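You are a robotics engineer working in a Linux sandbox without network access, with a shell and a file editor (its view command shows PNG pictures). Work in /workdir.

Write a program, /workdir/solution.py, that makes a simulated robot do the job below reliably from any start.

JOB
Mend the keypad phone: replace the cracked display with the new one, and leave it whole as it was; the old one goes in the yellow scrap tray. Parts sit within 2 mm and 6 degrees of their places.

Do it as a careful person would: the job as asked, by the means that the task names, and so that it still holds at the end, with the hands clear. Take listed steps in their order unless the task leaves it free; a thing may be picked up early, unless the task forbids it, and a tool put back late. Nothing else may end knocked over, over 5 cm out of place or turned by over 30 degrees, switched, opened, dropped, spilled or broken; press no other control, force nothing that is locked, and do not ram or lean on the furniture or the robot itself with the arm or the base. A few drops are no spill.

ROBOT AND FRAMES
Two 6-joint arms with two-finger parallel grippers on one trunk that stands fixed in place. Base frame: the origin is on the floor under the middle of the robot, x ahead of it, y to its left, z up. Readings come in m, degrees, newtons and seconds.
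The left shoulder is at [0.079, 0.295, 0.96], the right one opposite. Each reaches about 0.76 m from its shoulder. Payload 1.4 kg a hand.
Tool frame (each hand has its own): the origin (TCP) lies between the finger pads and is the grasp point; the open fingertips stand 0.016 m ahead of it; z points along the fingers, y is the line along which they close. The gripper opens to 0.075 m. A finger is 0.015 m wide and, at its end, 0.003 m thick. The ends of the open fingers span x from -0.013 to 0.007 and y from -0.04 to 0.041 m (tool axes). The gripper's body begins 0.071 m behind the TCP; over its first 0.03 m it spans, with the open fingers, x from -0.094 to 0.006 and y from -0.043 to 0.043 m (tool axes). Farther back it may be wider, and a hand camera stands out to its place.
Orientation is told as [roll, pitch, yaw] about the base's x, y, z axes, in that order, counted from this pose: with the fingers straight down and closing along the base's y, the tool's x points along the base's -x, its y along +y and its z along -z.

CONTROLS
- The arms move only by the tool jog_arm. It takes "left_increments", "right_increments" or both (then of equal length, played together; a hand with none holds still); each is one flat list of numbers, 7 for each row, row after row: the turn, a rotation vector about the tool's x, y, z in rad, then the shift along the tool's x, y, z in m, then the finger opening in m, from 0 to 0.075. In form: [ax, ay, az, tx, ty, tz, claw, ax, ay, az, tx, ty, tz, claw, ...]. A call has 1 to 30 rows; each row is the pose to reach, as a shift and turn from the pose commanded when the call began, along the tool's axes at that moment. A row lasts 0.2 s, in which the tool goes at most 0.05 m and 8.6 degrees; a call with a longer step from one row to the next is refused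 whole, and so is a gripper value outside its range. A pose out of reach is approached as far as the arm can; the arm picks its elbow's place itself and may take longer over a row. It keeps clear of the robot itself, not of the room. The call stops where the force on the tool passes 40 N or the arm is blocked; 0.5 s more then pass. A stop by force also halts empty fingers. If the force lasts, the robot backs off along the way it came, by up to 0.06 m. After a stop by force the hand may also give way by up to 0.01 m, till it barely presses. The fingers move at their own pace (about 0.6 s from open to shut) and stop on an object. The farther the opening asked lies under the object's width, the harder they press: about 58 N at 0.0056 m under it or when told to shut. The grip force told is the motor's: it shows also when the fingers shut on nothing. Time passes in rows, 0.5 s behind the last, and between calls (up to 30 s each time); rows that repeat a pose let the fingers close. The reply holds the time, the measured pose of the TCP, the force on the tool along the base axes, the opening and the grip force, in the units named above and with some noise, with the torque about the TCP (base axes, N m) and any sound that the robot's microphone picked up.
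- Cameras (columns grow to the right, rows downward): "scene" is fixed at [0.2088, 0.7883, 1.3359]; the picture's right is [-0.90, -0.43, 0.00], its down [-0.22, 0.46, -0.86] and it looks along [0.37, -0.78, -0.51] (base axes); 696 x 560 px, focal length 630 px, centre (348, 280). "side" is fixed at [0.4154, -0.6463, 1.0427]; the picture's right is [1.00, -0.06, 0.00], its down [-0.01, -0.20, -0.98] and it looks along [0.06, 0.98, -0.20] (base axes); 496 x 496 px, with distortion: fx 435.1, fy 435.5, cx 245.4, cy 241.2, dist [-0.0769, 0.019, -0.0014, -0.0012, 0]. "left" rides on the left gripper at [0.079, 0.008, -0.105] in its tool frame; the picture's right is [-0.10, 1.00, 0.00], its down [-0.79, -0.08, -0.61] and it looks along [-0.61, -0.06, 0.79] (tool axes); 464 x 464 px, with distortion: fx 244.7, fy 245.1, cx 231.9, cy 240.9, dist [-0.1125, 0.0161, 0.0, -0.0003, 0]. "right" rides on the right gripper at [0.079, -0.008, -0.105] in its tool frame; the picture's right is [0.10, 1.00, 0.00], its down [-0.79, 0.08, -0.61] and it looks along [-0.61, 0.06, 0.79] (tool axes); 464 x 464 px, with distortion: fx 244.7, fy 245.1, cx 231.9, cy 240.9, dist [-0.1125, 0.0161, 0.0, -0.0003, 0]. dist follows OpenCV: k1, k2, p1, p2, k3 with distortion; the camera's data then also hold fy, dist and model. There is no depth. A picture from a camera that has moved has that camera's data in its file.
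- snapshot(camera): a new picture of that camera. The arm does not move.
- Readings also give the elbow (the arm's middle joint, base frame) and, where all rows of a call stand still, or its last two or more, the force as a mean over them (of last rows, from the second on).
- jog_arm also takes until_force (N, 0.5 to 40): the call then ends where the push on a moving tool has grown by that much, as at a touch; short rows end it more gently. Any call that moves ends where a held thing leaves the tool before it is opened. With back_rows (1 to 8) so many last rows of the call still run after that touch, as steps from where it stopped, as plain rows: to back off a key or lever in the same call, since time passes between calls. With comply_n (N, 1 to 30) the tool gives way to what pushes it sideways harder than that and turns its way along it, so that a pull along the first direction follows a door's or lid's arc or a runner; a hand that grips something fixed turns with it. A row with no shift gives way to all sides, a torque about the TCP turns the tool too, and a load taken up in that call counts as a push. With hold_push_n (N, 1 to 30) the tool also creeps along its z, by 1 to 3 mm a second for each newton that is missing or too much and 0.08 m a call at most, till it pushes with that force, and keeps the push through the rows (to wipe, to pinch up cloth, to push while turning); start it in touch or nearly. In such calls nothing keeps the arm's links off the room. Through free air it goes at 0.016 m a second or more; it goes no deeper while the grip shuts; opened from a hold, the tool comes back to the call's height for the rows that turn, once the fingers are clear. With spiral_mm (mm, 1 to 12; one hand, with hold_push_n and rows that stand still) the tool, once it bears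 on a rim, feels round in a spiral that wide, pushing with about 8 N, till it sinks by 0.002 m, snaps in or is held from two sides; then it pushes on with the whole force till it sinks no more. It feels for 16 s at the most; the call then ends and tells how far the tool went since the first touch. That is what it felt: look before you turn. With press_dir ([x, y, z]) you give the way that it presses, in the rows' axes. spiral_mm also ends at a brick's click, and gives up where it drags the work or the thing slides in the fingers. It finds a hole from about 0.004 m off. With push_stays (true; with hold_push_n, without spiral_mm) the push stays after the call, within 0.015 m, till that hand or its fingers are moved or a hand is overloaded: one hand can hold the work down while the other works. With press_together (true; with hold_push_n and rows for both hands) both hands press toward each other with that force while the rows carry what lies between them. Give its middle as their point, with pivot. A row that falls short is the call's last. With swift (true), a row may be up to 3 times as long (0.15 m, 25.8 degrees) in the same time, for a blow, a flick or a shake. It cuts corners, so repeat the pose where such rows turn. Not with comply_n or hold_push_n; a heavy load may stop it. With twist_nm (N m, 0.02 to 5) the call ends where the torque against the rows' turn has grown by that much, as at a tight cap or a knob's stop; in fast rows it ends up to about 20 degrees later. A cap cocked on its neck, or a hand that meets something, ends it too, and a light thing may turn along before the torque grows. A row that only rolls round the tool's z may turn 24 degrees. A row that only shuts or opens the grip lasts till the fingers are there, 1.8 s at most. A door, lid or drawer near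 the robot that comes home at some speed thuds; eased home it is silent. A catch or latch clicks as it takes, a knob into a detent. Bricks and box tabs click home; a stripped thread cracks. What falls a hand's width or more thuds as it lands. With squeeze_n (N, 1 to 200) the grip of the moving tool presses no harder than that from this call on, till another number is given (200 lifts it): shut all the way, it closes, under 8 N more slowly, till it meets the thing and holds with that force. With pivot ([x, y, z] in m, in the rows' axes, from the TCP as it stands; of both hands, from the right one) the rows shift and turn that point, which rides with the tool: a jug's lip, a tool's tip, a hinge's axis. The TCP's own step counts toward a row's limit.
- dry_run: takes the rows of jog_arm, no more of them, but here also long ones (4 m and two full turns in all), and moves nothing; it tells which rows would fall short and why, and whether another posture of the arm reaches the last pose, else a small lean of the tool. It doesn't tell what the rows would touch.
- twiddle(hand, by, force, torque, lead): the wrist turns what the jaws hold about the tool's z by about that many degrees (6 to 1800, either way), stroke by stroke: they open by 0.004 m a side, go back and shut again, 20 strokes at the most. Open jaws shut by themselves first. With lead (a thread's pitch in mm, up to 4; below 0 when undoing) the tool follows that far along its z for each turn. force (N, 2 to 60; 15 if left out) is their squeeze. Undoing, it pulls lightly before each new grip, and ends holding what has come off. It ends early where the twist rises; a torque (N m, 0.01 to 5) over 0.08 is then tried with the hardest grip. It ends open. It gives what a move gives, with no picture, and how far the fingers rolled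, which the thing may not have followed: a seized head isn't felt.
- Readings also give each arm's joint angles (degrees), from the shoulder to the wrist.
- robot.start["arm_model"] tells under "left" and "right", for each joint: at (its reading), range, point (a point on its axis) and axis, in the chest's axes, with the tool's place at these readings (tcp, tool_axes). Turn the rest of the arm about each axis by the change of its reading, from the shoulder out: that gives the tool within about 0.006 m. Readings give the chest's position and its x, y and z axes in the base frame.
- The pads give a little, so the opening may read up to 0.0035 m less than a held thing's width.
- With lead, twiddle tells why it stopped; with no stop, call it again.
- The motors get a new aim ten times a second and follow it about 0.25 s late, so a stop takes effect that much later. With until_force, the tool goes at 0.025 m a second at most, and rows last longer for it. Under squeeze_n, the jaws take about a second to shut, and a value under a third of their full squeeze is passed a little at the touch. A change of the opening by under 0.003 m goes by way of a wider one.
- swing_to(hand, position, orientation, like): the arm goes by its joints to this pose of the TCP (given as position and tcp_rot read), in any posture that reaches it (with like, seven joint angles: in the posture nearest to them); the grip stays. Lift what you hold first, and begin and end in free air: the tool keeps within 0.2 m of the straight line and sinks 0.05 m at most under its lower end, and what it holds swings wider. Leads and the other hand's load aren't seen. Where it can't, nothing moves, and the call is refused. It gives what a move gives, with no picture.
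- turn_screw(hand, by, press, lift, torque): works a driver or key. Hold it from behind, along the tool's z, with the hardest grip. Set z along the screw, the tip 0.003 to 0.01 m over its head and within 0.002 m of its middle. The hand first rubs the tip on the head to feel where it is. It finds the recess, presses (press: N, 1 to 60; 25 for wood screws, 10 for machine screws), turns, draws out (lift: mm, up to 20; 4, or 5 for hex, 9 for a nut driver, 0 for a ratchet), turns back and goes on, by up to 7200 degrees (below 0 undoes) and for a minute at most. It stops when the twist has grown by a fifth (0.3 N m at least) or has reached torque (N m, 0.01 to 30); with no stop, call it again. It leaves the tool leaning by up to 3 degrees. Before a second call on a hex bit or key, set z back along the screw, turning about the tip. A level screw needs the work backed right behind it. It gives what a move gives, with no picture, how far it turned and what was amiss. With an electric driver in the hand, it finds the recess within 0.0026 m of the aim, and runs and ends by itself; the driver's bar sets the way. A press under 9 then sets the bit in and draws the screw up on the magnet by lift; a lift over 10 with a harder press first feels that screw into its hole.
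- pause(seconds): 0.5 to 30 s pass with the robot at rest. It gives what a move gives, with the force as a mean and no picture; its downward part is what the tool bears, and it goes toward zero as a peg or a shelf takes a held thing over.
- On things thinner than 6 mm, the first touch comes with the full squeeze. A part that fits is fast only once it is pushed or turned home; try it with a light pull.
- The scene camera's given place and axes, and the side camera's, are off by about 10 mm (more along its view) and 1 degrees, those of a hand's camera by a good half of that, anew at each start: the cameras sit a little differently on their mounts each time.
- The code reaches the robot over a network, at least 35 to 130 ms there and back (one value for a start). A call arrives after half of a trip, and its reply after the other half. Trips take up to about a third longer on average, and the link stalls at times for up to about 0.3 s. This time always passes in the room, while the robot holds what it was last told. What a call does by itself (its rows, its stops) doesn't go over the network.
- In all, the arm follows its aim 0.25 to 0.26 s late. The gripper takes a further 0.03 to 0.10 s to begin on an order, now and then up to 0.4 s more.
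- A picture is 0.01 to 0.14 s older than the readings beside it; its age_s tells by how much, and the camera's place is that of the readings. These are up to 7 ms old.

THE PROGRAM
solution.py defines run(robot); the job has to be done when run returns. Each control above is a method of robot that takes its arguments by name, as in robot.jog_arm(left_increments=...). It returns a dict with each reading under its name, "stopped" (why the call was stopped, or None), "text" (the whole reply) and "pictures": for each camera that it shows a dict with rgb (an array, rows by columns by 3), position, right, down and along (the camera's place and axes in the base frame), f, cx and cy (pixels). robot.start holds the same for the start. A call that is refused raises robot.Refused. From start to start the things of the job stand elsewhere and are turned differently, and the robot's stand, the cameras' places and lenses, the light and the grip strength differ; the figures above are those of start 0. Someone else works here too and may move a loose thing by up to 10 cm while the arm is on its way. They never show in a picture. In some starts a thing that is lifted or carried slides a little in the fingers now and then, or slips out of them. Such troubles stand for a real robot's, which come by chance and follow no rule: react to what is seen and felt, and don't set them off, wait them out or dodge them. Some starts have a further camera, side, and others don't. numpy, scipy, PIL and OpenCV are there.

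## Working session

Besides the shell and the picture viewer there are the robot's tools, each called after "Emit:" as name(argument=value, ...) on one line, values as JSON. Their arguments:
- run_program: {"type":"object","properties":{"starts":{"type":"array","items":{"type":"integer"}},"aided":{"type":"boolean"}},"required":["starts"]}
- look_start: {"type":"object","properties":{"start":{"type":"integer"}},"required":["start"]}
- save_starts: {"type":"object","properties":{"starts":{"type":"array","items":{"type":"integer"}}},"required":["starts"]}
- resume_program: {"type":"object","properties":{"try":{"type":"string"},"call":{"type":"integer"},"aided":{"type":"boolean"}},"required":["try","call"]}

Start 0 reads:
time_s: 0.0
left_position: [0.3226, 0.2242, 0.9917]
left_tcp_rot: [-0.6, 0.1, 0.0]
left_wrist_force: [-0.1, 0.0, -0.2]
left_ft_torque: [-0.02, 0.0, 0.0]
left_width: 0.0753
left_gripper_force: 0.1
left_joint angles: [13.6, 9.6, 0.0, 91.6, 78.8, 89.4, 13.5]
left_elbow: [0.1213, 0.2855, 1.2191]
right_position: [0.2695, -0.0355, 0.9698]
right_tcp_rot: [0.6, 0.1, 0.1]
right_wrist_force: [-0.2, -0.1, 0.0]
right_ft_torque: [0.04, 0.01, -0.01]
right_width: 0.075
right_gripper_force: 0.0
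right_joint angles: [46.0, 20.5, 0.0, 82.6, 76.5, 89.5, 45.8]
right_elbow: [0.1388, -0.2188, 1.2057]
chest position: [0.0002, 0.0, 0.9599]
chest axes: [[1.0, 0.0004, 0.0], [-0.0004, 1.0, 0.0], [0.0, 0.0, 1.0]]
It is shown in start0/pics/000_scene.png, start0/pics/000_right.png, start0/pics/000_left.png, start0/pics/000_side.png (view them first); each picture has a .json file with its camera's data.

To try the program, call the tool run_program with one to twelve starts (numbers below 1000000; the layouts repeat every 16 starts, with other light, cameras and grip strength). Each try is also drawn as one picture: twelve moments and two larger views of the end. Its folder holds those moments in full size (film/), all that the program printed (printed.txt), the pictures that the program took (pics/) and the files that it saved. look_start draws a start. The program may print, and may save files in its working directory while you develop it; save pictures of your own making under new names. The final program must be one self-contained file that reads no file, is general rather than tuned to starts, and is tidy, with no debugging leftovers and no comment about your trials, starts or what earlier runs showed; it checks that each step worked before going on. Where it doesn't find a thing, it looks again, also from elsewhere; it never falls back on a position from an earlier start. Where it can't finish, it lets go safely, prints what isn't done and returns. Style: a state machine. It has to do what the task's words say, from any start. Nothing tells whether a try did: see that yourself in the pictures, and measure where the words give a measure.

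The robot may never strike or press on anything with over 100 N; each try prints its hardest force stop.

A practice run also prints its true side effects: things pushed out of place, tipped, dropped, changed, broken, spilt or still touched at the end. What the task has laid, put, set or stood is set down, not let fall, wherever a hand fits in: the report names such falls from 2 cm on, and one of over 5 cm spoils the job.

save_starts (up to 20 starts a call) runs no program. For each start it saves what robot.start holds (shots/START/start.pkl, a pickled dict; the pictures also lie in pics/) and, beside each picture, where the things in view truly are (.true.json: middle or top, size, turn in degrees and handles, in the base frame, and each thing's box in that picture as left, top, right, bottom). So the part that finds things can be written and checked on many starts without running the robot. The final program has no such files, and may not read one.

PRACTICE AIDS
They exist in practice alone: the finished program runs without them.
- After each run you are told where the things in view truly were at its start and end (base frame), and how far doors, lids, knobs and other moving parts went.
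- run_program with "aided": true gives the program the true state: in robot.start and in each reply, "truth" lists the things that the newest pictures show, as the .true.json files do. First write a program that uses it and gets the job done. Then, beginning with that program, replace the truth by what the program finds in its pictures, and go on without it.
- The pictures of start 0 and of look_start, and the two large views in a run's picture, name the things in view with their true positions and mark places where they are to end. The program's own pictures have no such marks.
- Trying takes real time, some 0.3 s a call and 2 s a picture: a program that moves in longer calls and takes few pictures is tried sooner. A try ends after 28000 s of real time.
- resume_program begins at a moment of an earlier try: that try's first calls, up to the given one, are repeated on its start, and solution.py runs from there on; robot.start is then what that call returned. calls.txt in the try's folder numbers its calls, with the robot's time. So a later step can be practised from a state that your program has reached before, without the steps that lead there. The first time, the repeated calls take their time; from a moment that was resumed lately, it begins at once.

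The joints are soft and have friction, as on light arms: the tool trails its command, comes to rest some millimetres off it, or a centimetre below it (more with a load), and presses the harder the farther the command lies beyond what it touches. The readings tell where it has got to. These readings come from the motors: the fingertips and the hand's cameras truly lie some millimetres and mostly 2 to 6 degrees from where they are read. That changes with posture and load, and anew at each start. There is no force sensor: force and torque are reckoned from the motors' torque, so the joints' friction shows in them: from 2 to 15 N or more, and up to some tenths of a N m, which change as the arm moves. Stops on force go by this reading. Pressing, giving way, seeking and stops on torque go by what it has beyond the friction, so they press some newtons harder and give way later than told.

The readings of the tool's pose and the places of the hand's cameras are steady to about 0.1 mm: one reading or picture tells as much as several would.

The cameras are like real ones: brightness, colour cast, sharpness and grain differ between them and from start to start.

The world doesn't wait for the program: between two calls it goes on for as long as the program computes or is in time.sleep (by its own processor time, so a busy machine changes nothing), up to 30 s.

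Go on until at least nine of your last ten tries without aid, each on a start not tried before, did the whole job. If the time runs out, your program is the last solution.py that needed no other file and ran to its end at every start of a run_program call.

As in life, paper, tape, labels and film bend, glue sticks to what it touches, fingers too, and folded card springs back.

```bash
cd /workdir; ls -laR . | head -50; cat start0/pics/*.json
```

```text
.:
total 16
drwxr-xr-x  4 agent agent 4096 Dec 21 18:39 .
drwxr-xr-x 22 root  root  4096 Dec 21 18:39 ..
drwxr-xr-x  2 agent agent 4096 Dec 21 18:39 pics
drwxr-xr-x  3 agent agent 4096 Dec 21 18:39 start0

./pics:
total 8
drwxr-xr-x 2 agent agent 4096 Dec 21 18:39 .
drwxr-xr-x 4 agent agent 4096 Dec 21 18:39 ..

./start0:
total 12
drwxr-xr-x 3 agent agent 4096 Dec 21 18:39 .
drwxr-xr-x 4 agent agent 4096 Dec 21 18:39 ..
drwxr-xr-x 2 agent agent 4096 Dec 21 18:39 pics

./start0/pics:
total 1304
drwxr-xr-x 2 agent agent   4096 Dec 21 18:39 .
drwxr-xr-x 3 agent agent   4096 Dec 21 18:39 ..
-rw-r--r-- 1 agent agent    274 Jan  1  1970 000_left.json
-rw-r--r-- 1 agent agent 245766 Jan  1  1970 000_left.png
-rw-r--r-- 1 agent agent    274 Jan  1  1970 000_right.json
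-rw-r--r-- 1 agent agent 251840 Jan  1  1970 000_right.png
-rw-r--r-- 1 agent agent    199 Jan  1  1970 000_scene.json
-rw-r--r-- 1 agent agent 503781 Jan  1  1970 000_scene.png
-rw-r--r-- 1 agent agent    278 Jan  1  1970 000_side.json
-rw-r--r-- 1 agent agent 301556 Jan  1  1970 000_side.png
{"position": [0.2438, 0.2336, 1.096], "right": [0.0965, 0.9953, -0.0093], "down": [0.7885, -0.0707, 0.611], "along": [0.6075, -0.0663, -0.7915], "f": 244.7, "cx": 231.9, "cy": 240.9, "fy": 245.1, "dist": [-0.1125, 0.0161, 0.0, -0.0003, 0], "model": "radial", "age_s": 0.029}{"position": [0.1904, -0.0448, 1.075], "right": [-0.1014, 0.9948, 0.0121], "down": [0.7876, 0.0729, 0.6119], "along": [0.6078, 0.0715, -0.7908], "f": 244.7, "cx": 231.9, "cy": 240.9, "fy": 245.1, "dist": [-0.1125, 0.0161, 0.0, -0.0003, 0], "model": "radial", "age_s": 0.054}{"position": [0.2088, 0.7883, 1.3359], "right": [-0.9011, -0.4337, 0.0], "down": [-0.2207, 0.4584, -0.8609], "along": [0.3734, -0.7757, -0.5088], "f": 629.8, "cx": 348.0, "cy": 280.0, "age_s": 0.089}{"position": [0.4154, -0.6463, 1.0427], "right": [0.9982, -0.0606, 0.0], "down": [-0.0122, -0.2003, -0.9797], "along": [0.0594, 0.9779, -0.2006], "f": 435.1, "cx": 245.4, "cy": 241.2, "fy": 435.5, "dist": [-0.0769, 0.019, -0.0014, -0.0012, 0], "model": "radial", "age_s": 0.084}
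```

View /workdir/start0/pics/000_scene.png

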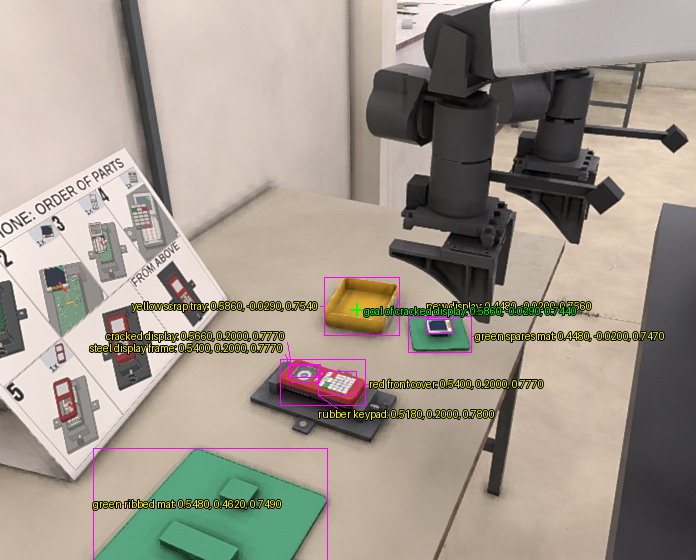

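View /workdir/start0/pics/000_right.png

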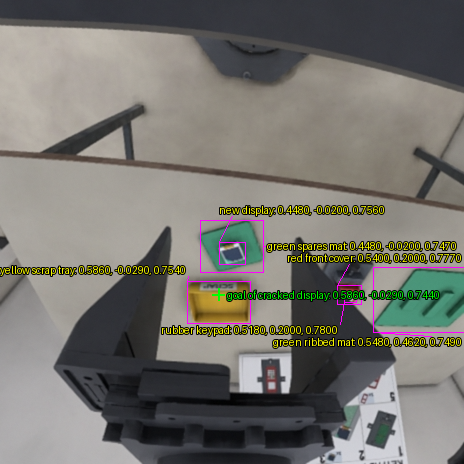

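View /workdir/start0/pics/000_left.png

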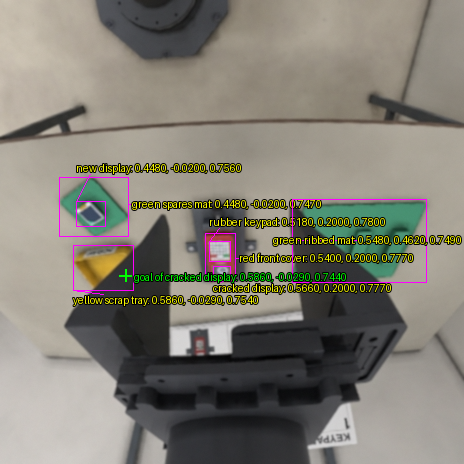

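View /workdir/start0/pics/000_side.png

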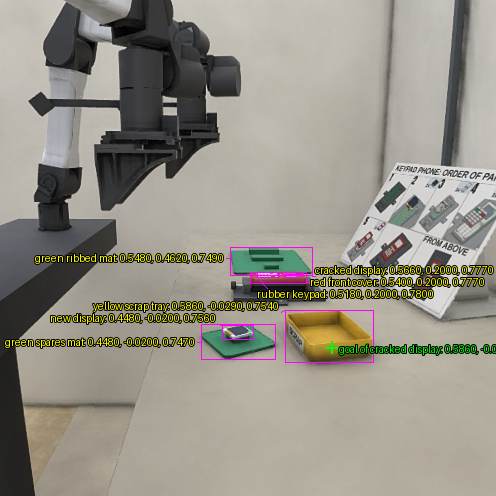

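Emit:
save_starts(starts=[0,1,2,3,4,5,6,7,8,9,10,11,12,13,14,15])

```text
shots/0: start.pkl, pics/000_scene.true.json, pics/000_right.true.json, pics/000_left.true.json, pics/000_side.true.json
shots/1: start.pkl, pics/000_scene.true.json, pics/000_right.true.json, pics/000_left.true.json, pics/000_side.true.json
shots/2: start.pkl, pics/000_scene.true.json, pics/000_right.true.json, pics/000_left.true.json, pics/000_side.true.json
shots/3: start.pkl, pics/000_scene.true.json, pics/000_right.true.json, pics/000_left.true.json, pics/000_side.true.json
shots/4: start.pkl, pics/000_scene.true.json, pics/000_right.true.json, pics/000_left.true.json, pics/000_side.true.json
shots/5: start.pkl, pics/000_scene.true.json, pics/000_right.true.json, pics/000_left.true.json, pics/000_side.true.json
shots/6: start.pkl, pics/000_scene.true.json, pics/000_right.true.json, pics/000_left.true.json, pics/000_side.true.json
shots/7: start.pkl, pics/000_scene.true.json, pics/000_right.true.json, pics/000_left.true.json, pics/000_side.true.json
shots/8: start.pkl, pics/000_scene.true.json, pics/000_right.true.json, pics/000_left.true.json, pics/000_side.true.json
shots/9: start.pkl, pics/000_scene.true.json, pics/000_right.true.json, pics/000_left.true.json, pics/000_side.true.json
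shots/10: start.pkl, pics/000_scene.true.json, pics/000_right.true.json, pics/000_left.true.json, pics/000_side.true.json
shots/11: start.pkl, pics/000_scene.true.json, pics/000_right.true.json, pics/000_left.true.json, pics/000_side.true.json
shots/12: start.pkl, pics/000_scene.true.json, pics/000_right.true.json, pics/000_left.true.json, pics/000_side.true.json
shots/13: start.pkl, pics/000_scene.true.json, pics/000_right.true.json, pics/000_left.true.json, pics/000_side.true.json
shots/14: start.pkl, pics/000_scene.true.json, pics/000_right.true.json, pics/000_left.true.json, pics/000_side.true.json
shots/15: start.pkl, pics/000_scene.true.json, pics/000_right.true.json, pics/000_left.true.json, pics/000_side.true.json
```

```bash
cd /workdir; ls -R shots | head -40; nproc; free -g; python3 -c "import cv2,scipy,numpy;print(cv2.__version__,scipy.__version__,numpy.__version__)"; pip list 2>/dev/null | head -50
```

```text
shots:
0
1
10
11
12
13
14
15
2
3
4
5
6
7
8
9

shots/0:
pics
start.pkl

shots/0/pics:
000_left.json
000_left.png
000_left.true.json
000_right.json
000_right.png
000_right.true.json
000_scene.json
000_scene.png
000_scene.true.json
000_side.json
000_side.png
000_side.true.json

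shots/1:
pics
start.pkl

2
               total        used        free      shared  buff/cache   available
Mem:               3           0           3           0           0           3
Swap:              0           0           0
4.12.0 1.16.1 2.3.5
```

```bash
cd /workdir; cat shots/0/pics/000_scene.true.json; echo; python3 -c "
import pickle,pprint
d=pickle.load(open('shots/0/start.pkl','rb'))
for k,v in d.items():
    if k=='pictures':
        for c,p in v.items(): print(c,{kk:(vv.shape if hasattr(vv,'shape') else vv) for kk,vv in p.items()})
    else: print(k,repr(v))
"
```

```text
{"time_s": 0.0, "things": [{"name": "rubber keypad", "centre": [0.518, 0.2, 0.78], "size": [0.036, 0.046, 0.007], "yaw": -90.0, "tilt": 0, "foot_top_z": [0.776, 0.783], "box": [318, 371, 356, 395]}, {"name": "new display", "centre": [0.448, -0.02, 0.756], "size": [0.034, 0.036, 0.004], "yaw": -63.0, "tilt": 0, "foot_top_z": [0.754, 0.758], "box": [426, 319, 452, 333]}, {"name": "steel display frame", "centre": [0.54, 0.2, 0.777], "size": [0.04, 0.1, 0.005], "yaw": -90.0, "tilt": 0, "foot_top_z": [0.775, 0.78], "box": [289, 364, 320, 377]}, {"name": "red front cover", "centre": [0.54, 0.2, 0.777], "size": [0.048, 0.112, 0.009], "yaw": -90.0, "tilt": 0, "foot_top_z": [0.773, 0.782], "box": [280, 359, 365, 405]}, {"name": "cracked display", "centre": [0.566, 0.2, 0.777], "size": [0.034, 0.036, 0.004], "yaw": -90.0, "tilt": 0, "foot_top_z": [0.775, 0.779], "box": [291, 365, 319, 382]}, {"name": "yellow scrap tray", "top": [0.586, -0.029, 0.744], "size": [0.11, 0.09], "yaw": -81.0}, {"name": "green spares mat", "centre": [0.448, -0.02, 0.747], "size": [0.09, 0.09, 0.014], "yaw": -63.0, "tilt": 0, "foot_top_z": [0.74, 0.754], "box": [408, 316, 471, 352]}, {"name": "yellow scrap tray", "centre":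 [0.586, -0.029, 0.754], "size": [0.12, 0.1, 0.028], "yaw": -81.0, "tilt": 0, "foot_top_z": [0.74, 0.768], "box": [324, 277, 399, 335]}, {"name": "green ribbed mat", "centre": [0.548, 0.462, 0.749], "size": [0.23, 0.19, 0.018], "yaw": -89.0, "tilt": 0, "foot_top_z": [0.74, 0.758], "box": [93, 448, 327, 560]}]}
stopped None
text 'time_s: 0.0\nleft_position: [0.3226, 0.2242, 0.9917]\nleft_tcp_rot: [-0.6, 0.1, 0.0]\nleft_wrist_force: [-0.1, 0.0, -0.2]\nleft_ft_torque: [-0.02, 0.0, 0.0]\nleft_width: 0.0753\nleft_gripper_force: 0.1\nleft_joint angles: [13.6, 9.6, 0.0, 91.6, 78.8, 89.4, 13.5]\nleft_elbow: [0.1213, 0.2855, 1.2191]\nright_position: [0.2695, -0.0355, 0.9698]\nright_tcp_rot: [0.6, 0.1, 0.1]\nright_wrist_force: [-0.2, -0.1, 0.0]\nright_ft_torque: [0.04, 0.01, -0.01]\nright_width: 0.075\nright_gripper_force: 0.0\nright_joint angles: [46.0, 20.5, 0.0, 82.6, 76.5, 89.5, 45.8]\nright_elbow: [0.1388, -0.2188, 1.2057]\nchest position: [0.0002, 0.0, 0.9599]\nchest axes: [[1.0, 0.0004, 0.0], [-0.0004, 1.0, 0.0], [0.0, 0.0, 1.0]]'
time_s 0.0
left_position [0.3226, 0.2242, 0.9917]
left_tcp_rot [-0.6, 0.1, 0.0]
left_wrist_force [-0.1, 0.0, -0.2]
left_ft_torque [-0.02, 0.0, 0.0]
left_width 0.0753
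left_gripper_force 0.1
left_joint angles [13.6, 9.6, 0.0, 91.6, 78.8, 89.4, 13.5]
left_elbow [0.1213, 0.2855, 1.2191]
right_position [0.2695, -0.0355, 0.9698]
right_tcp_rot [0.6, 0.1, 0.1]
right_wrist_force [-0.2, -0.1, 0.0]
right_ft_torque [0.04, 0.01, -0.01]
right_width 0.075
right_gripper_force 0.0
right_joint angles [46.0, 20.5, 0.0, 82.6, 76.5, 89.5, 45.8]
right_elbow [0.1388, -0.2188, 1.2057]
chest position [0.0002, 0.0, 0.9599]
chest axes [[1.0, 0.0004, 0.0], [-0.0004, 1.0, 0.0], [0.0, 0.0, 1.0]]
scene {'position': (3,), 'right': (3,), 'down': (3,), 'along': (3,), 'f': 629.8, 'cx': 348.0, 'cy': 280.0, 'age_s': 0.089, 'rgb': (560, 696, 3)}
right {'position': (3,), 'right': (3,), 'down': (3,), 'along': (3,), 'f': 244.7, 'cx': 231.9, 'cy': 240.9, 'fy': 245.1, 'dist': (5,), 'model': 'radial', 'age_s': 0.054, 'rgb': (464, 464, 3)}
left {'position': (3,), 'right': (3,), 'down': (3,), 'along': (3,), 'f': 244.7, 'cx': 231.9, 'cy': 240.9, 'fy': 245.1, 'dist': (5,), 'model': 'radial', 'age_s': 0.029, 'rgb': (464, 464, 3)}
side {'position': (3,), 'right': (3,), 'down': (3,), 'along': (3,), 'f': 435.1, 'cx': 245.4, 'cy': 241.2, 'fy': 435.5, 'dist': (5,), 'model': 'radial', 'age_s': 0.084, 'rgb': (496, 496, 3)}
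arm_model {'left': {'at': [13.58, 9.58, 0.0, 91.57, 78.83, 89.42, 13.54], 'range': [[-148.0, 173.0], [-88.0, 118.0], [0.0, 0.0], [2.0, 175.0], [-88.0, 88.0], [2.0, 178.0], [-118.0, 118.0]], 'point': [[0.06, 0.3, -0.0409], [0.0794, 0.2953, 0.0], [0.0794, 0.2953, 0.0], [0.1221, 0.285, 0.2603], [0.3671, 0.2258, 0.2718], [0.4055, 0.2166, 0.1978], [0.367, 0.2255, 0.1625]], 'axis': [[0.0, 0.0, -1.0], [0.2348, 0.9721, 0.0], [0.0, 0.0, 0.0], [0.2348, 0.9721, 0.0], [0.2348, 0.9721, 0.0], [0.9721, -0.2348, 0.0004], [0.002, 0.0099, 1.0]], 'slides': [False, False, False, False, False, False, False], 'tcp': [0.3228, 0.2242, 0.0316], 'tool_axes': [[-1.0, 0.0007, 0.0019], [0.0006, 1.0, -0.0099], [-0.002, -0.0099, -1.0]]}, 'right': {'at': [45.97, 20.51, 0.0, 82.62, 76.46, 89.51, 45.84], 'range': [[-148.0, 173.0], [-88.0, 118.0], [0.0, 0.0], [2.0, 175.0], [-88.0, 88.0], [2.0, 178.0], [-118.0, 118.0]], 'point': [[0.06, -0.3, -0.0409], [0.0739, -0.2856, 0.0], [0.0739, -0.2856, 0.0], [0.1382, -0.2191, 0.2473], [0.3135, -0.0378, 0.25], [0.3413, -0.009, 0.1763], [0.3139, -0.037, 0.1408]], 'axis': [[0.0, 0.0, 1.0], [-0.7189, 0.6951, 0.0], [0.0, 0.0, 0.0], [-0.7189, 0.6951, 0.0], [-0.7189, 0.6951, 0.0], [-0.6951, -0.7189, -0.0073], [-0.0012, 0.0112, -0.9999]], 'slides': [False, False, False, False, False, False, False], 'tcp': [0.2697, -0.0356, 0.0098], 'tool_axes': [[-1.0, -0.0022, 0.0011], [-0.0022, 0.9999, 0.0112], [-0.0012, 0.0112, -0.9999]]}}
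```

```bash
cd /workdir; python3 -c "
import cv2,numpy as np
ims=[cv2.imread(f'shots/{i}/pics/000_scene.png') for i in range(16)]
print([im.shape for im in ims])
for k in range(4):
    m=np.vstack([np.hstack(ims[4*k:4*k+2]),np.hstack(ims[4*k+2:4*k+4])])
    cv2.imwrite(f'/tmp/m{k}.png',m)
"; for i in $(seq 0 15); do ls shots/$i/pics | grep -c side; done | tr '\n' ' '
```

```text
[(560, 696, 3), (560, 696, 3), (560, 696, 3), (560, 696, 3), (560, 696, 3), (560, 696, 3), (560, 696, 3), (560, 696, 3), (560, 696, 3), (560, 696, 3), (560, 696, 3), (560, 696, 3), (560, 696, 3), (560, 696, 3), (560, 696, 3), (560, 696, 3)]
3 3 3 3 3 3 3 3 3 3 3 3 3 3 3 3 
```

View /tmp/m0.png

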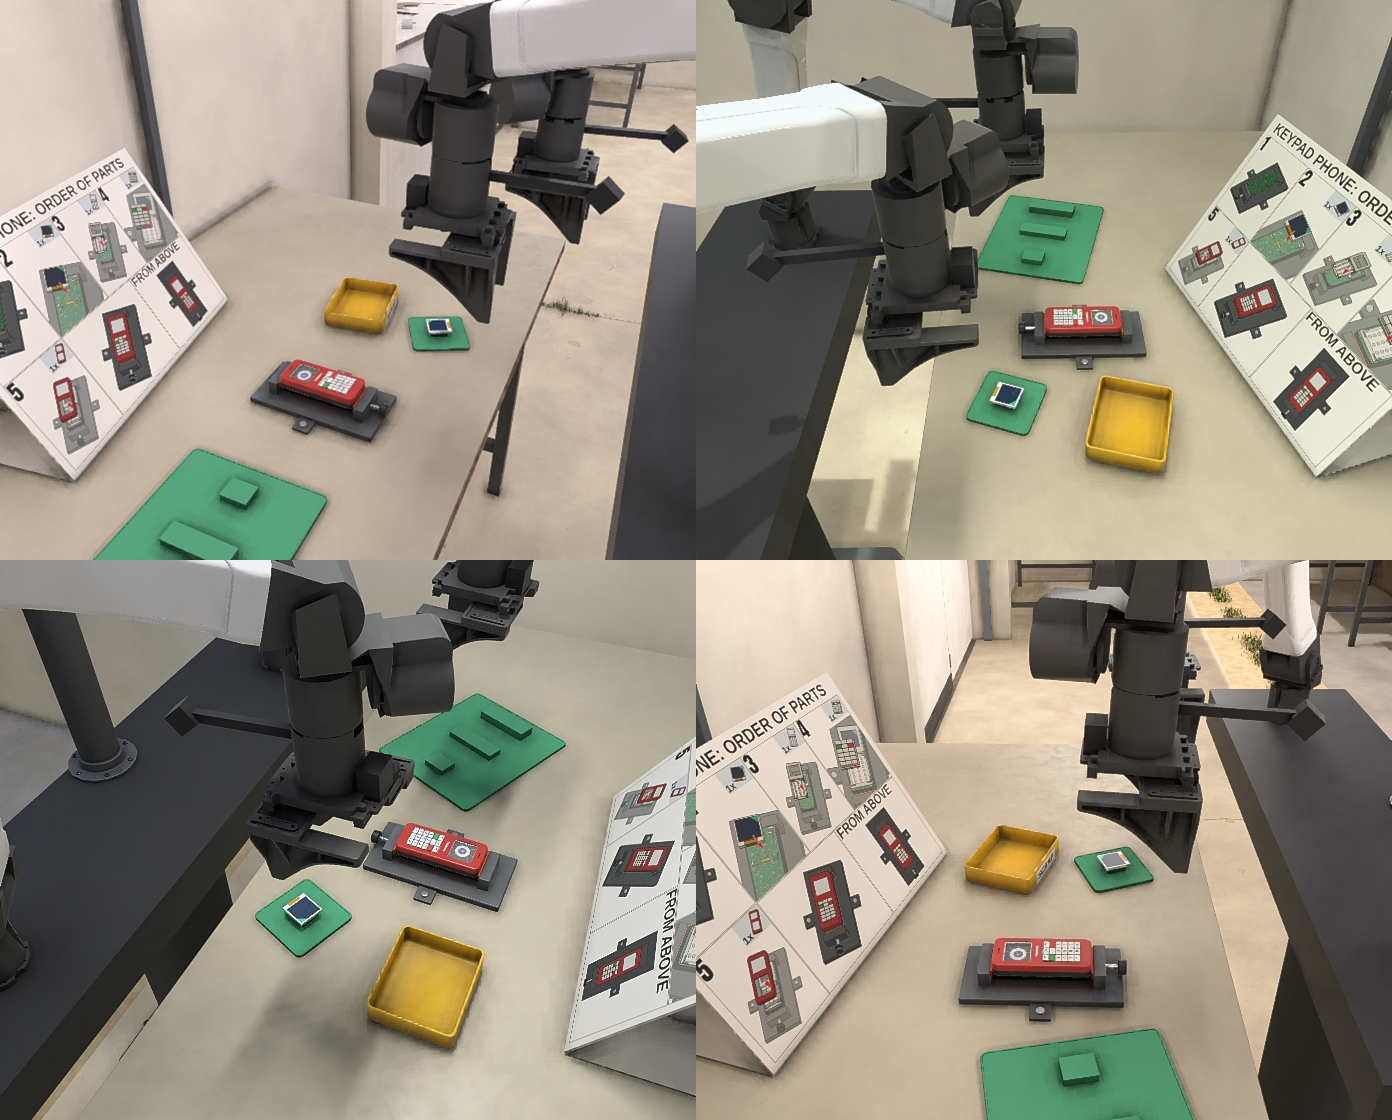

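View /tmp/m1.png

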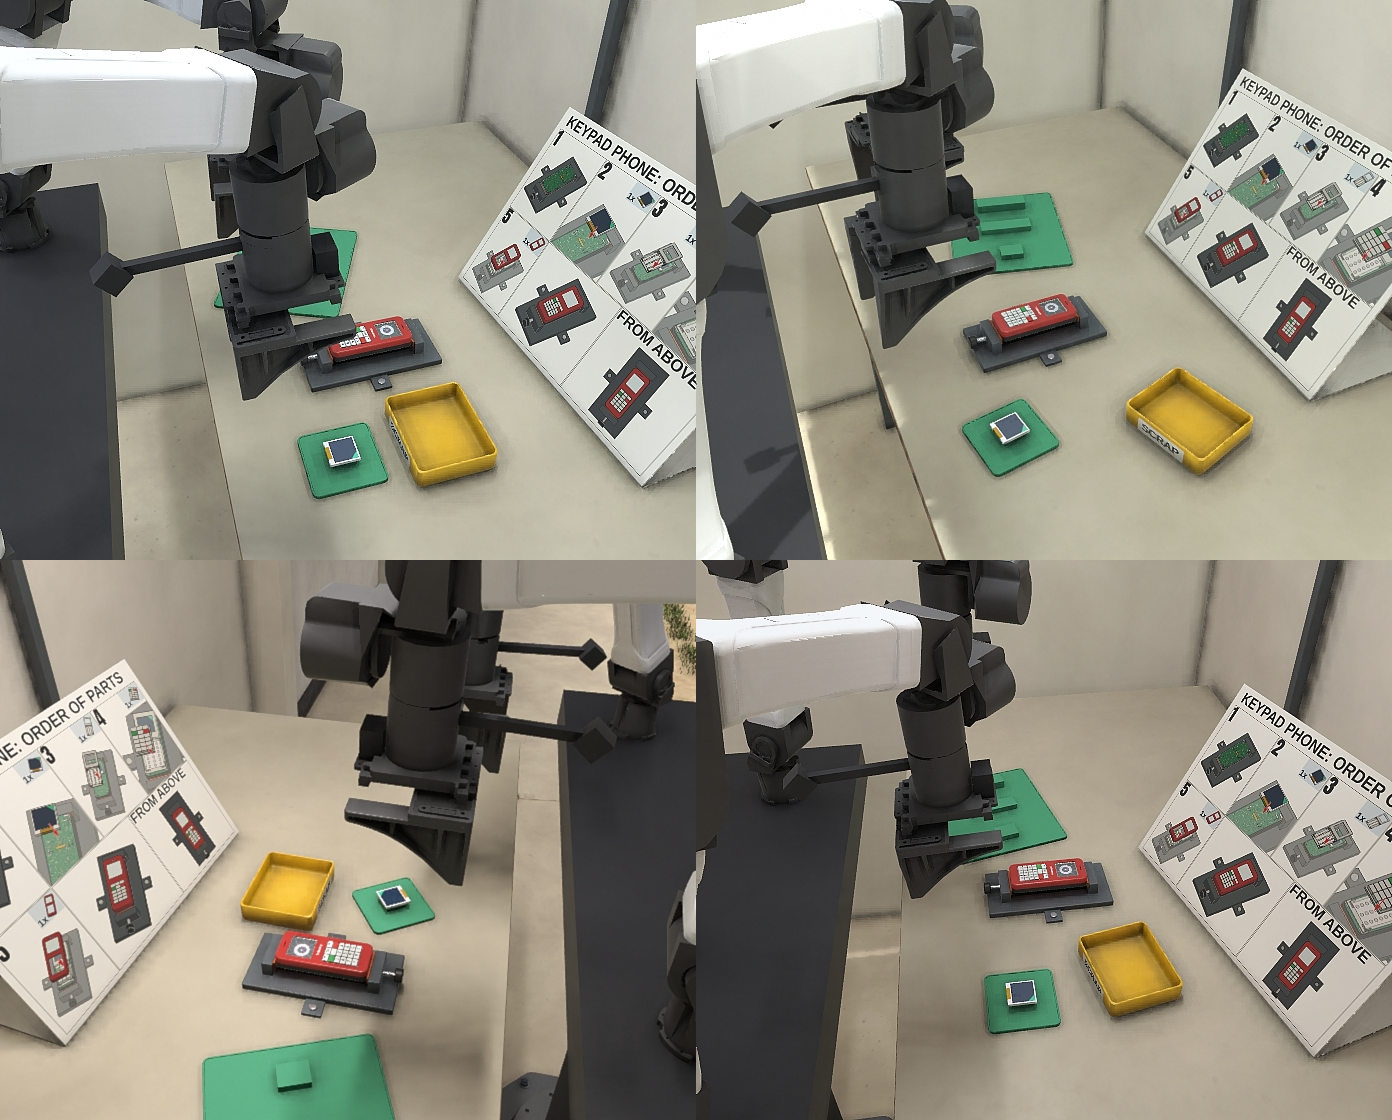

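```bash
cd /workdir; python3 -c "
import json,glob,pickle
for i in range(16):
    T={}
    for f in glob.glob(f'shots/{i}/pics/*.true.json'):
        for t in json.load(open(f))['things']:
            if 'centre' in t: T[t['name']]=t
    d=pickle.load(open(f'shots/{i}/start.pkl','rb'))
    print(i,d['left_position'],d['right_position'],d['chest position'],d['pictures']['scene']['position'],list(d['pictures']))
    for n in sorted(T):
        if n in('rubber keypad','steel display frame','cracked display') and i>1: continue
        t=T[n];print('   ',n,t['centre'],t['yaw'],t['size'],t['foot_top_z'])
"
```

```text
0 [0.3226, 0.2242, 0.9917] [0.2695, -0.0355, 0.9698] [0.0002, 0.0, 0.9599] [0.2088 0.7883 1.3359] ['scene', 'right', 'left', 'side']
    cracked display [0.566, 0.2, 0.777] -90.0 [0.034, 0.036, 0.004] [0.775, 0.779]
    green ribbed mat [0.548, 0.462, 0.749] -89.0 [0.23, 0.19, 0.018] [0.74, 0.758]
    green spares mat [0.448, -0.02, 0.747] -63.0 [0.09, 0.09, 0.014] [0.74, 0.754]
    new display [0.448, -0.02, 0.756] -63.0 [0.034, 0.036, 0.004] [0.754, 0.758]
    red front cover [0.54, 0.2, 0.777] -90.0 [0.048, 0.112, 0.009] [0.773, 0.782]
    rubber keypad [0.518, 0.2, 0.78] -90.0 [0.036, 0.046, 0.007] [0.776, 0.783]
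    steel display frame [0.54, 0.2, 0.777] -90.0 [0.04, 0.1, 0.005] [0.775, 0.78]
    yellow scrap tray [0.586, -0.029, 0.754] -81.0 [0.12, 0.1, 0.028] [0.74, 0.768]
1 [0.3424, 0.2558, 0.9687] [0.2708, -0.0235, 0.9699] [-0.0, 0.0001, 0.96] [ 0.4177 -0.4747  1.4353] ['scene', 'right', 'left', 'side']
    cracked display [0.516, 0.2, 0.777] -90.0 [0.034, 0.036, 0.004] [0.775, 0.779]
    green ribbed mat [0.435, 0.454, 0.749] -104.0 [0.23, 0.19, 0.018] [0.74, 0.758]
    green spares mat [0.38, 0.077, 0.747] -109.0 [0.09, 0.09, 0.014] [0.74, 0.754]
    new display [0.38, 0.077, 0.756] -109.0 [0.034, 0.036, 0.004] [0.754, 0.758]
    red front cover [0.49, 0.2, 0.777] -90.0 [0.048, 0.112, 0.009] [0.773, 0.782]
    rubber keypad [0.468, 0.2, 0.78] -90.0 [0.036, 0.046, 0.007] [0.776, 0.783]
    steel display frame [0.49, 0.2, 0.777] -90.0 [0.04, 0.1, 0.005] [0.775, 0.78]
    yellow scrap tray [0.542, 0.03, 0.754] -105.0 [0.12, 0.1, 0.028] [0.74, 0.768]
2 [0.3272, 0.2235, 0.9965] [0.312, -0.1178, 0.9696] [0.0001, -0.0, 0.96] [ 0.567  -0.5012  1.4358] ['scene', 'right', 'left', 'side']
    green ribbed mat [0.352, 0.355, 0.749] -115.0 [0.23, 0.19, 0.018] [0.74, 0.758]
    green spares mat [0.263, -0.047, 0.747] -112.0 [0.09, 0.09, 0.014] [0.74, 0.754]
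    keypad phone leaflet [0.682, 0.116, 0.873] -87.0 [0.42, 0.193, 0.265] [0.74, 1.005]
    new display [0.263, -0.047, 0.756] -112.0 [0.034, 0.036, 0.004] [0.754, 0.758]
    red front cover [0.39, 0.1, 0.777] -90.0 [0.048, 0.112, 0.009] [0.773, 0.782]
    yellow scrap tray [0.44, -0.085, 0.754] -89.0 [0.12, 0.1, 0.028] [0.74, 0.768]
3 [0.3079, 0.2483, 0.9691] [0.2721, -0.0122, 0.9694] [0.0001, 0.0, 0.96] [0.4002 0.8068 1.317 ] ['scene', 'right', 'left', 'side']
    green ribbed mat [0.383, 0.407, 0.749] -78.0 [0.23, 0.19, 0.018] [0.74, 0.758]
    green spares mat [0.35, -0.022, 0.747] -69.0 [0.09, 0.09, 0.014] [0.74, 0.754]
    new display [0.35, -0.022, 0.756] -69.0 [0.034, 0.036, 0.004] [0.754, 0.758]
    red front cover [0.44, 0.2, 0.777] -90.0 [0.048, 0.112, 0.009] [0.773, 0.782]
    yellow scrap tray [0.492, -0.028, 0.754] -109.0 [0.12, 0.1, 0.028] [0.74, 0.768]
4 [0.3178, 0.1054, 0.9719] [0.3014, -0.1416, 0.9688] [0.0, -0.0001, 0.96] [ 0.2681 -0.6171  1.4187] ['scene', 'right', 'left', 'side']
    green ribbed mat [0.434, 0.28, 0.749] -115.0 [0.23, 0.19, 0.018] [0.74, 0.758]
    green spares mat [0.405, -0.107, 0.747] -91.0 [0.09, 0.09, 0.014] [0.74, 0.754]
    new display [0.405, -0.107, 0.756] -91.0 [0.034, 0.036, 0.004] [0.754, 0.758]
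    red front cover [0.49, 0.05, 0.777] -90.0 [0.048, 0.112, 0.009] [0.773, 0.782]
    yellow scrap tray [0.525, -0.112, 0.754] -90.0 [0.12, 0.1, 0.028] [0.74, 0.768]
5 [0.3052, 0.1322, 0.9907] [0.2594, -0.0819, 1.0075] [0.0, -0.0001, 0.96] [ 0.1949 -0.611   1.4249] ['scene', 'right', 'left', 'side']
    green ribbed mat [0.548, 0.363, 0.749] -104.0 [0.23, 0.19, 0.018] [0.74, 0.758]
    green spares mat [0.391, -0.059, 0.747] -81.0 [0.09, 0.09, 0.014] [0.74, 0.754]
    new display [0.391, -0.059, 0.756] -81.0 [0.034, 0.036, 0.004] [0.754, 0.758]
    red front cover [0.49, 0.1, 0.777] -90.0 [0.048, 0.112, 0.009] [0.773, 0.782]
    yellow scrap tray [0.594, -0.131, 0.754] -72.0 [0.12, 0.1, 0.028] [0.74, 0.768]
6 [0.2951, 0.2629, 1.0152] [0.2719, -0.008, 0.9696] [0.0, -0.0, 0.96] [0.2864 0.7658 1.394 ] ['scene', 'right', 'left', 'side']
    green ribbed mat [0.408, 0.418, 0.749] -67.0 [0.23, 0.19, 0.018] [0.74, 0.758]
    green spares mat [0.379, 0.06, 0.747] -56.0 [0.09, 0.09, 0.014] [0.74, 0.754]
    new display [0.379, 0.06, 0.756] -56.0 [0.034, 0.036, 0.004] [0.754, 0.758]
    red front cover [0.44, 0.2, 0.777] -90.0 [0.048, 0.112, 0.009] [0.773, 0.782]
    yellow scrap tray [0.522, 0.074, 0.754] -92.0 [0.12, 0.1, 0.028] [0.74, 0.768]
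7 [0.2793, 0.1811, 1.0235] [0.272, -0.0298, 0.9692] [-0.0, 0.0, 0.9601] [ 0.3382 -0.5601  1.4244] ['scene', 'right', 'left', 'side']
    green ribbed mat [0.375, 0.364, 0.749] -77.0 [0.23, 0.19, 0.018] [0.74, 0.758]
    green spares mat [0.377, -0.047, 0.747] -90.0 [0.09, 0.09, 0.014] [0.74, 0.754]
    new display [0.377, -0.047, 0.756] -90.0 [0.034, 0.036, 0.004] [0.754, 0.758]
    red front cover [0.44, 0.15, 0.777] -90.0 [0.048, 0.112, 0.009] [0.773, 0.782]
    yellow scrap tray [0.521, -0.023, 0.754] -80.0 [0.12, 0.1, 0.028] [0.74, 0.768]
8 [0.2912, 0.2665, 0.969] [0.2728, -0.0214, 0.9692] [0.0001, 0.0001, 0.96] [0.0585 0.8094 1.3939] ['scene', 'right', 'left', 'side']
    green ribbed mat [0.453, 0.461, 0.749] -104.0 [0.23, 0.19, 0.018] [0.74, 0.758]
    green spares mat [0.319, 0.059, 0.747] -64.0 [0.09, 0.09, 0.014] [0.74, 0.754]
    keypad phone leaflet [0.695, 0.285, 0.873] -92.0 [0.42, 0.193, 0.265] [0.74, 1.005]
    new display [0.319, 0.059, 0.756] -64.0 [0.034, 0.036, 0.004] [0.754, 0.758]
    red front cover [0.39, 0.2, 0.777] -90.0 [0.048, 0.112, 0.009] [0.773, 0.782]
    yellow scrap tray [0.497, -0.021, 0.754] -97.0 [0.12, 0.1, 0.028] [0.74, 0.768]
9 [0.3403, 0.1976, 0.9687] [0.2641, -0.0699, 0.9692] [0.0001, -0.0001, 0.9601] [0.129  0.722  1.4906] ['scene', 'right', 'left', 'side']
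    green ribbed mat [0.429, 0.339, 0.749] -75.0 [0.23, 0.19, 0.018] [0.74, 0.758]
    green spares mat [0.36, 0.006, 0.747] -118.0 [0.09, 0.09, 0.014] [0.74, 0.754]
    keypad phone leaflet [0.735, 0.256, 0.873] -91.0 [0.42, 0.193, 0.265] [0.74, 1.005]
    new display [0.36, 0.006, 0.756] -118.0 [0.034, 0.036, 0.004] [0.754, 0.758]
    red front cover [0.49, 0.15, 0.777] -90.0 [0.048, 0.112, 0.009] [0.773, 0.782]
    yellow scrap tray [0.574, -0.079, 0.754] -105.0 [0.12, 0.1, 0.028] [0.74, 0.768]
10 [0.3052, 0.2539, 0.9695] [0.2671, -0.0703, 1.0124] [0.0001, -0.0002, 0.96] [ 0.3375 -0.7627  1.6793] ['scene', 'right', 'left', 'side']
    green ribbed mat [0.467, 0.365, 0.749] -114.0 [0.23, 0.19, 0.018] [0.74, 0.758]
    green spares mat [0.366, -0.017, 0.747] -95.0 [0.09, 0.09, 0.014] [0.74, 0.754]
    new display [0.366, -0.017, 0.756] -95.0 [0.034, 0.036, 0.004] [0.754, 0.758]
    red front cover [0.49, 0.15, 0.777] -90.0 [0.048, 0.112, 0.009] [0.773, 0.782]
    yellow scrap tray [0.548, -0.028, 0.754] -89.0 [0.12, 0.1, 0.028] [0.74, 0.768]
11 [0.2896, 0.1634, 1.0242] [0.2706, -0.0259, 0.97] [-0.0, 0.0, 0.96] [ 0.2016 -0.6474  1.7525] ['scene', 'right', 'left', 'side']
    green ribbed mat [0.475, 0.381, 0.749] -115.0 [0.23, 0.19, 0.018] [0.74, 0.758]
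    green spares mat [0.404, -0.021, 0.747] -83.0 [0.09, 0.09, 0.014] [0.74, 0.754]
    new display [0.404, -0.021, 0.756] -83.0 [0.034, 0.036, 0.004] [0.754, 0.758]
    red front cover [0.49, 0.15, 0.777] -90.0 [0.048, 0.112, 0.009] [0.773, 0.782]
    yellow scrap tray [0.551, -0.005, 0.754] -77.0 [0.12, 0.1, 0.028] [0.74, 0.768]
12 [0.3486, 0.3067, 0.9699] [0.2728, -0.0199, 0.969] [0.0001, 0.0002, 0.9601] [ 0.3088 -0.4482  1.5288] ['scene', 'right', 'left', 'side']
    green ribbed mat [0.357, 0.392, 0.749] -96.0 [0.23, 0.19, 0.018] [0.74, 0.758]
    green spares mat [0.302, 0.054, 0.747] -106.0 [0.09, 0.09, 0.014] [0.74, 0.754]
    new display [0.302, 0.054, 0.756] -106.0 [0.034, 0.036, 0.004] [0.754, 0.758]
    red front cover [0.44, 0.15, 0.777] -90.0 [0.048, 0.112, 0.009] [0.773, 0.782]
    yellow scrap tray [0.497, -0.031, 0.754] 106.0 [0.12, 0.1, 0.028] [0.74, 0.768]
13 [0.3195, 0.0994, 0.9694] [0.2965, -0.152, 0.9692] [-0.0001, -0.0003, 0.9599] [ 0.3159 -0.5901  1.5006] ['scene', 'right', 'left', 'side']
    green ribbed mat [0.451, 0.238, 0.749] -79.0 [0.23, 0.19, 0.018] [0.74, 0.758]
    green spares mat [0.363, -0.222, 0.747] -81.0 [0.09, 0.09, 0.014] [0.74, 0.754]
    new display [0.363, -0.222, 0.756] -81.0 [0.034, 0.036, 0.004] [0.754, 0.758]
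    red front cover [0.44, 0.0, 0.777] -90.0 [0.048, 0.112, 0.009] [0.773, 0.782]
    yellow scrap tray [0.55, -0.152, 0.754] -112.0 [0.12, 0.1, 0.028] [0.74, 0.768]
14 [0.3179, 0.2321, 0.9688] [0.2707, -0.0214, 0.9698] [0.0002, 0.0001, 0.9598] [ 0.3067 -0.4406  1.4017] ['scene', 'right', 'left', 'side']
    green ribbed mat [0.468, 0.439, 0.749] -70.0 [0.23, 0.19, 0.018] [0.74, 0.758]
    green spares mat [0.394, 0.029, 0.747] -61.0 [0.09, 0.09, 0.014] [0.74, 0.754]
    new display [0.394, 0.029, 0.756] -61.0 [0.034, 0.036, 0.004] [0.754, 0.758]
    red front cover [0.49, 0.2, 0.777] -90.0 [0.048, 0.112, 0.009] [0.773, 0.782]
    yellow scrap tray [0.536, 0.033, 0.754] -79.0 [0.12, 0.1, 0.028] [0.74, 0.768]
15 [0.298, 0.1506, 0.9696] [0.2617, -0.0756, 1.0035] [-0.0001, -0.0002, 0.96] [ 0.1875 -0.664   1.2943] ['scene', 'right', 'left', 'side']
    green ribbed mat [0.412, 0.331, 0.749] -88.0 [0.23, 0.19, 0.018] [0.74, 0.758]
    green spares mat [0.27, -0.03, 0.747] -61.0 [0.09, 0.09, 0.014] [0.74, 0.754]
    keypad phone leaflet [0.649, 0.016, 0.873] -85.0 [0.42, 0.193, 0.265] [0.74, 1.005]
    new display [0.27, -0.03, 0.756] -61.0 [0.034, 0.036, 0.004] [0.754, 0.758]
    red front cover [0.39, 0.1, 0.777] -90.0 [0.048, 0.112, 0.009] [0.773, 0.782]
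    yellow scrap tray [0.447, -0.047, 0.754] -107.0 [0.12, 0.1, 0.028] [0.74, 0.768]
```

```bash
cd /workdir; python3 -c "
import cv2,numpy as np
a=cv2.imread('shots/5/pics/000_scene.png')[60:410,440:696]
b=cv2.imread('shots/3/pics/000_scene.png')[100:520,0:256]
a=cv2.resize(a,None,fx=3,fy=3,interpolation=cv2.INTER_CUBIC);b=cv2.resize(b,None,fx=3,fy=3,interpolation=cv2.INTER_CUBIC)
H=max(a.shape[0],b.shape[0]);o=np.zeros((H,a.shape[1]+b.shape[1],3),np.uint8);o[:a.shape[0],:a.shape[1]]=a;o[:b.shape[0],a.shape[1]:]=b
cv2.imwrite('/tmp/a.png',o)
import json
cr=[]
for i in [0,1,2,3,5,6]:
    t=[t for t in json.load(open(f'shots/{i}/pics/000_scene.true.json'))['things'] if t['name']=='red front cover'][0]['box']
    cx,cy=(t[0]+t[2])//2,(t[1]+t[3])//2
    im=cv2.imread(f'shots/{i}/pics/000_scene.png')[cy-45:cy+55,cx-90:cx+90]
    cr.append(cv2.resize(im,None,fx=4,fy=4,interpolation=cv2.INTER_CUBIC))
cv2.imwrite('/tmp/b.png',np.vstack([np.hstack(cr[0:2]),np.hstack(cr[2:4]),np.hstack(cr[4:6])]))
"
```

```text
(no output)
```

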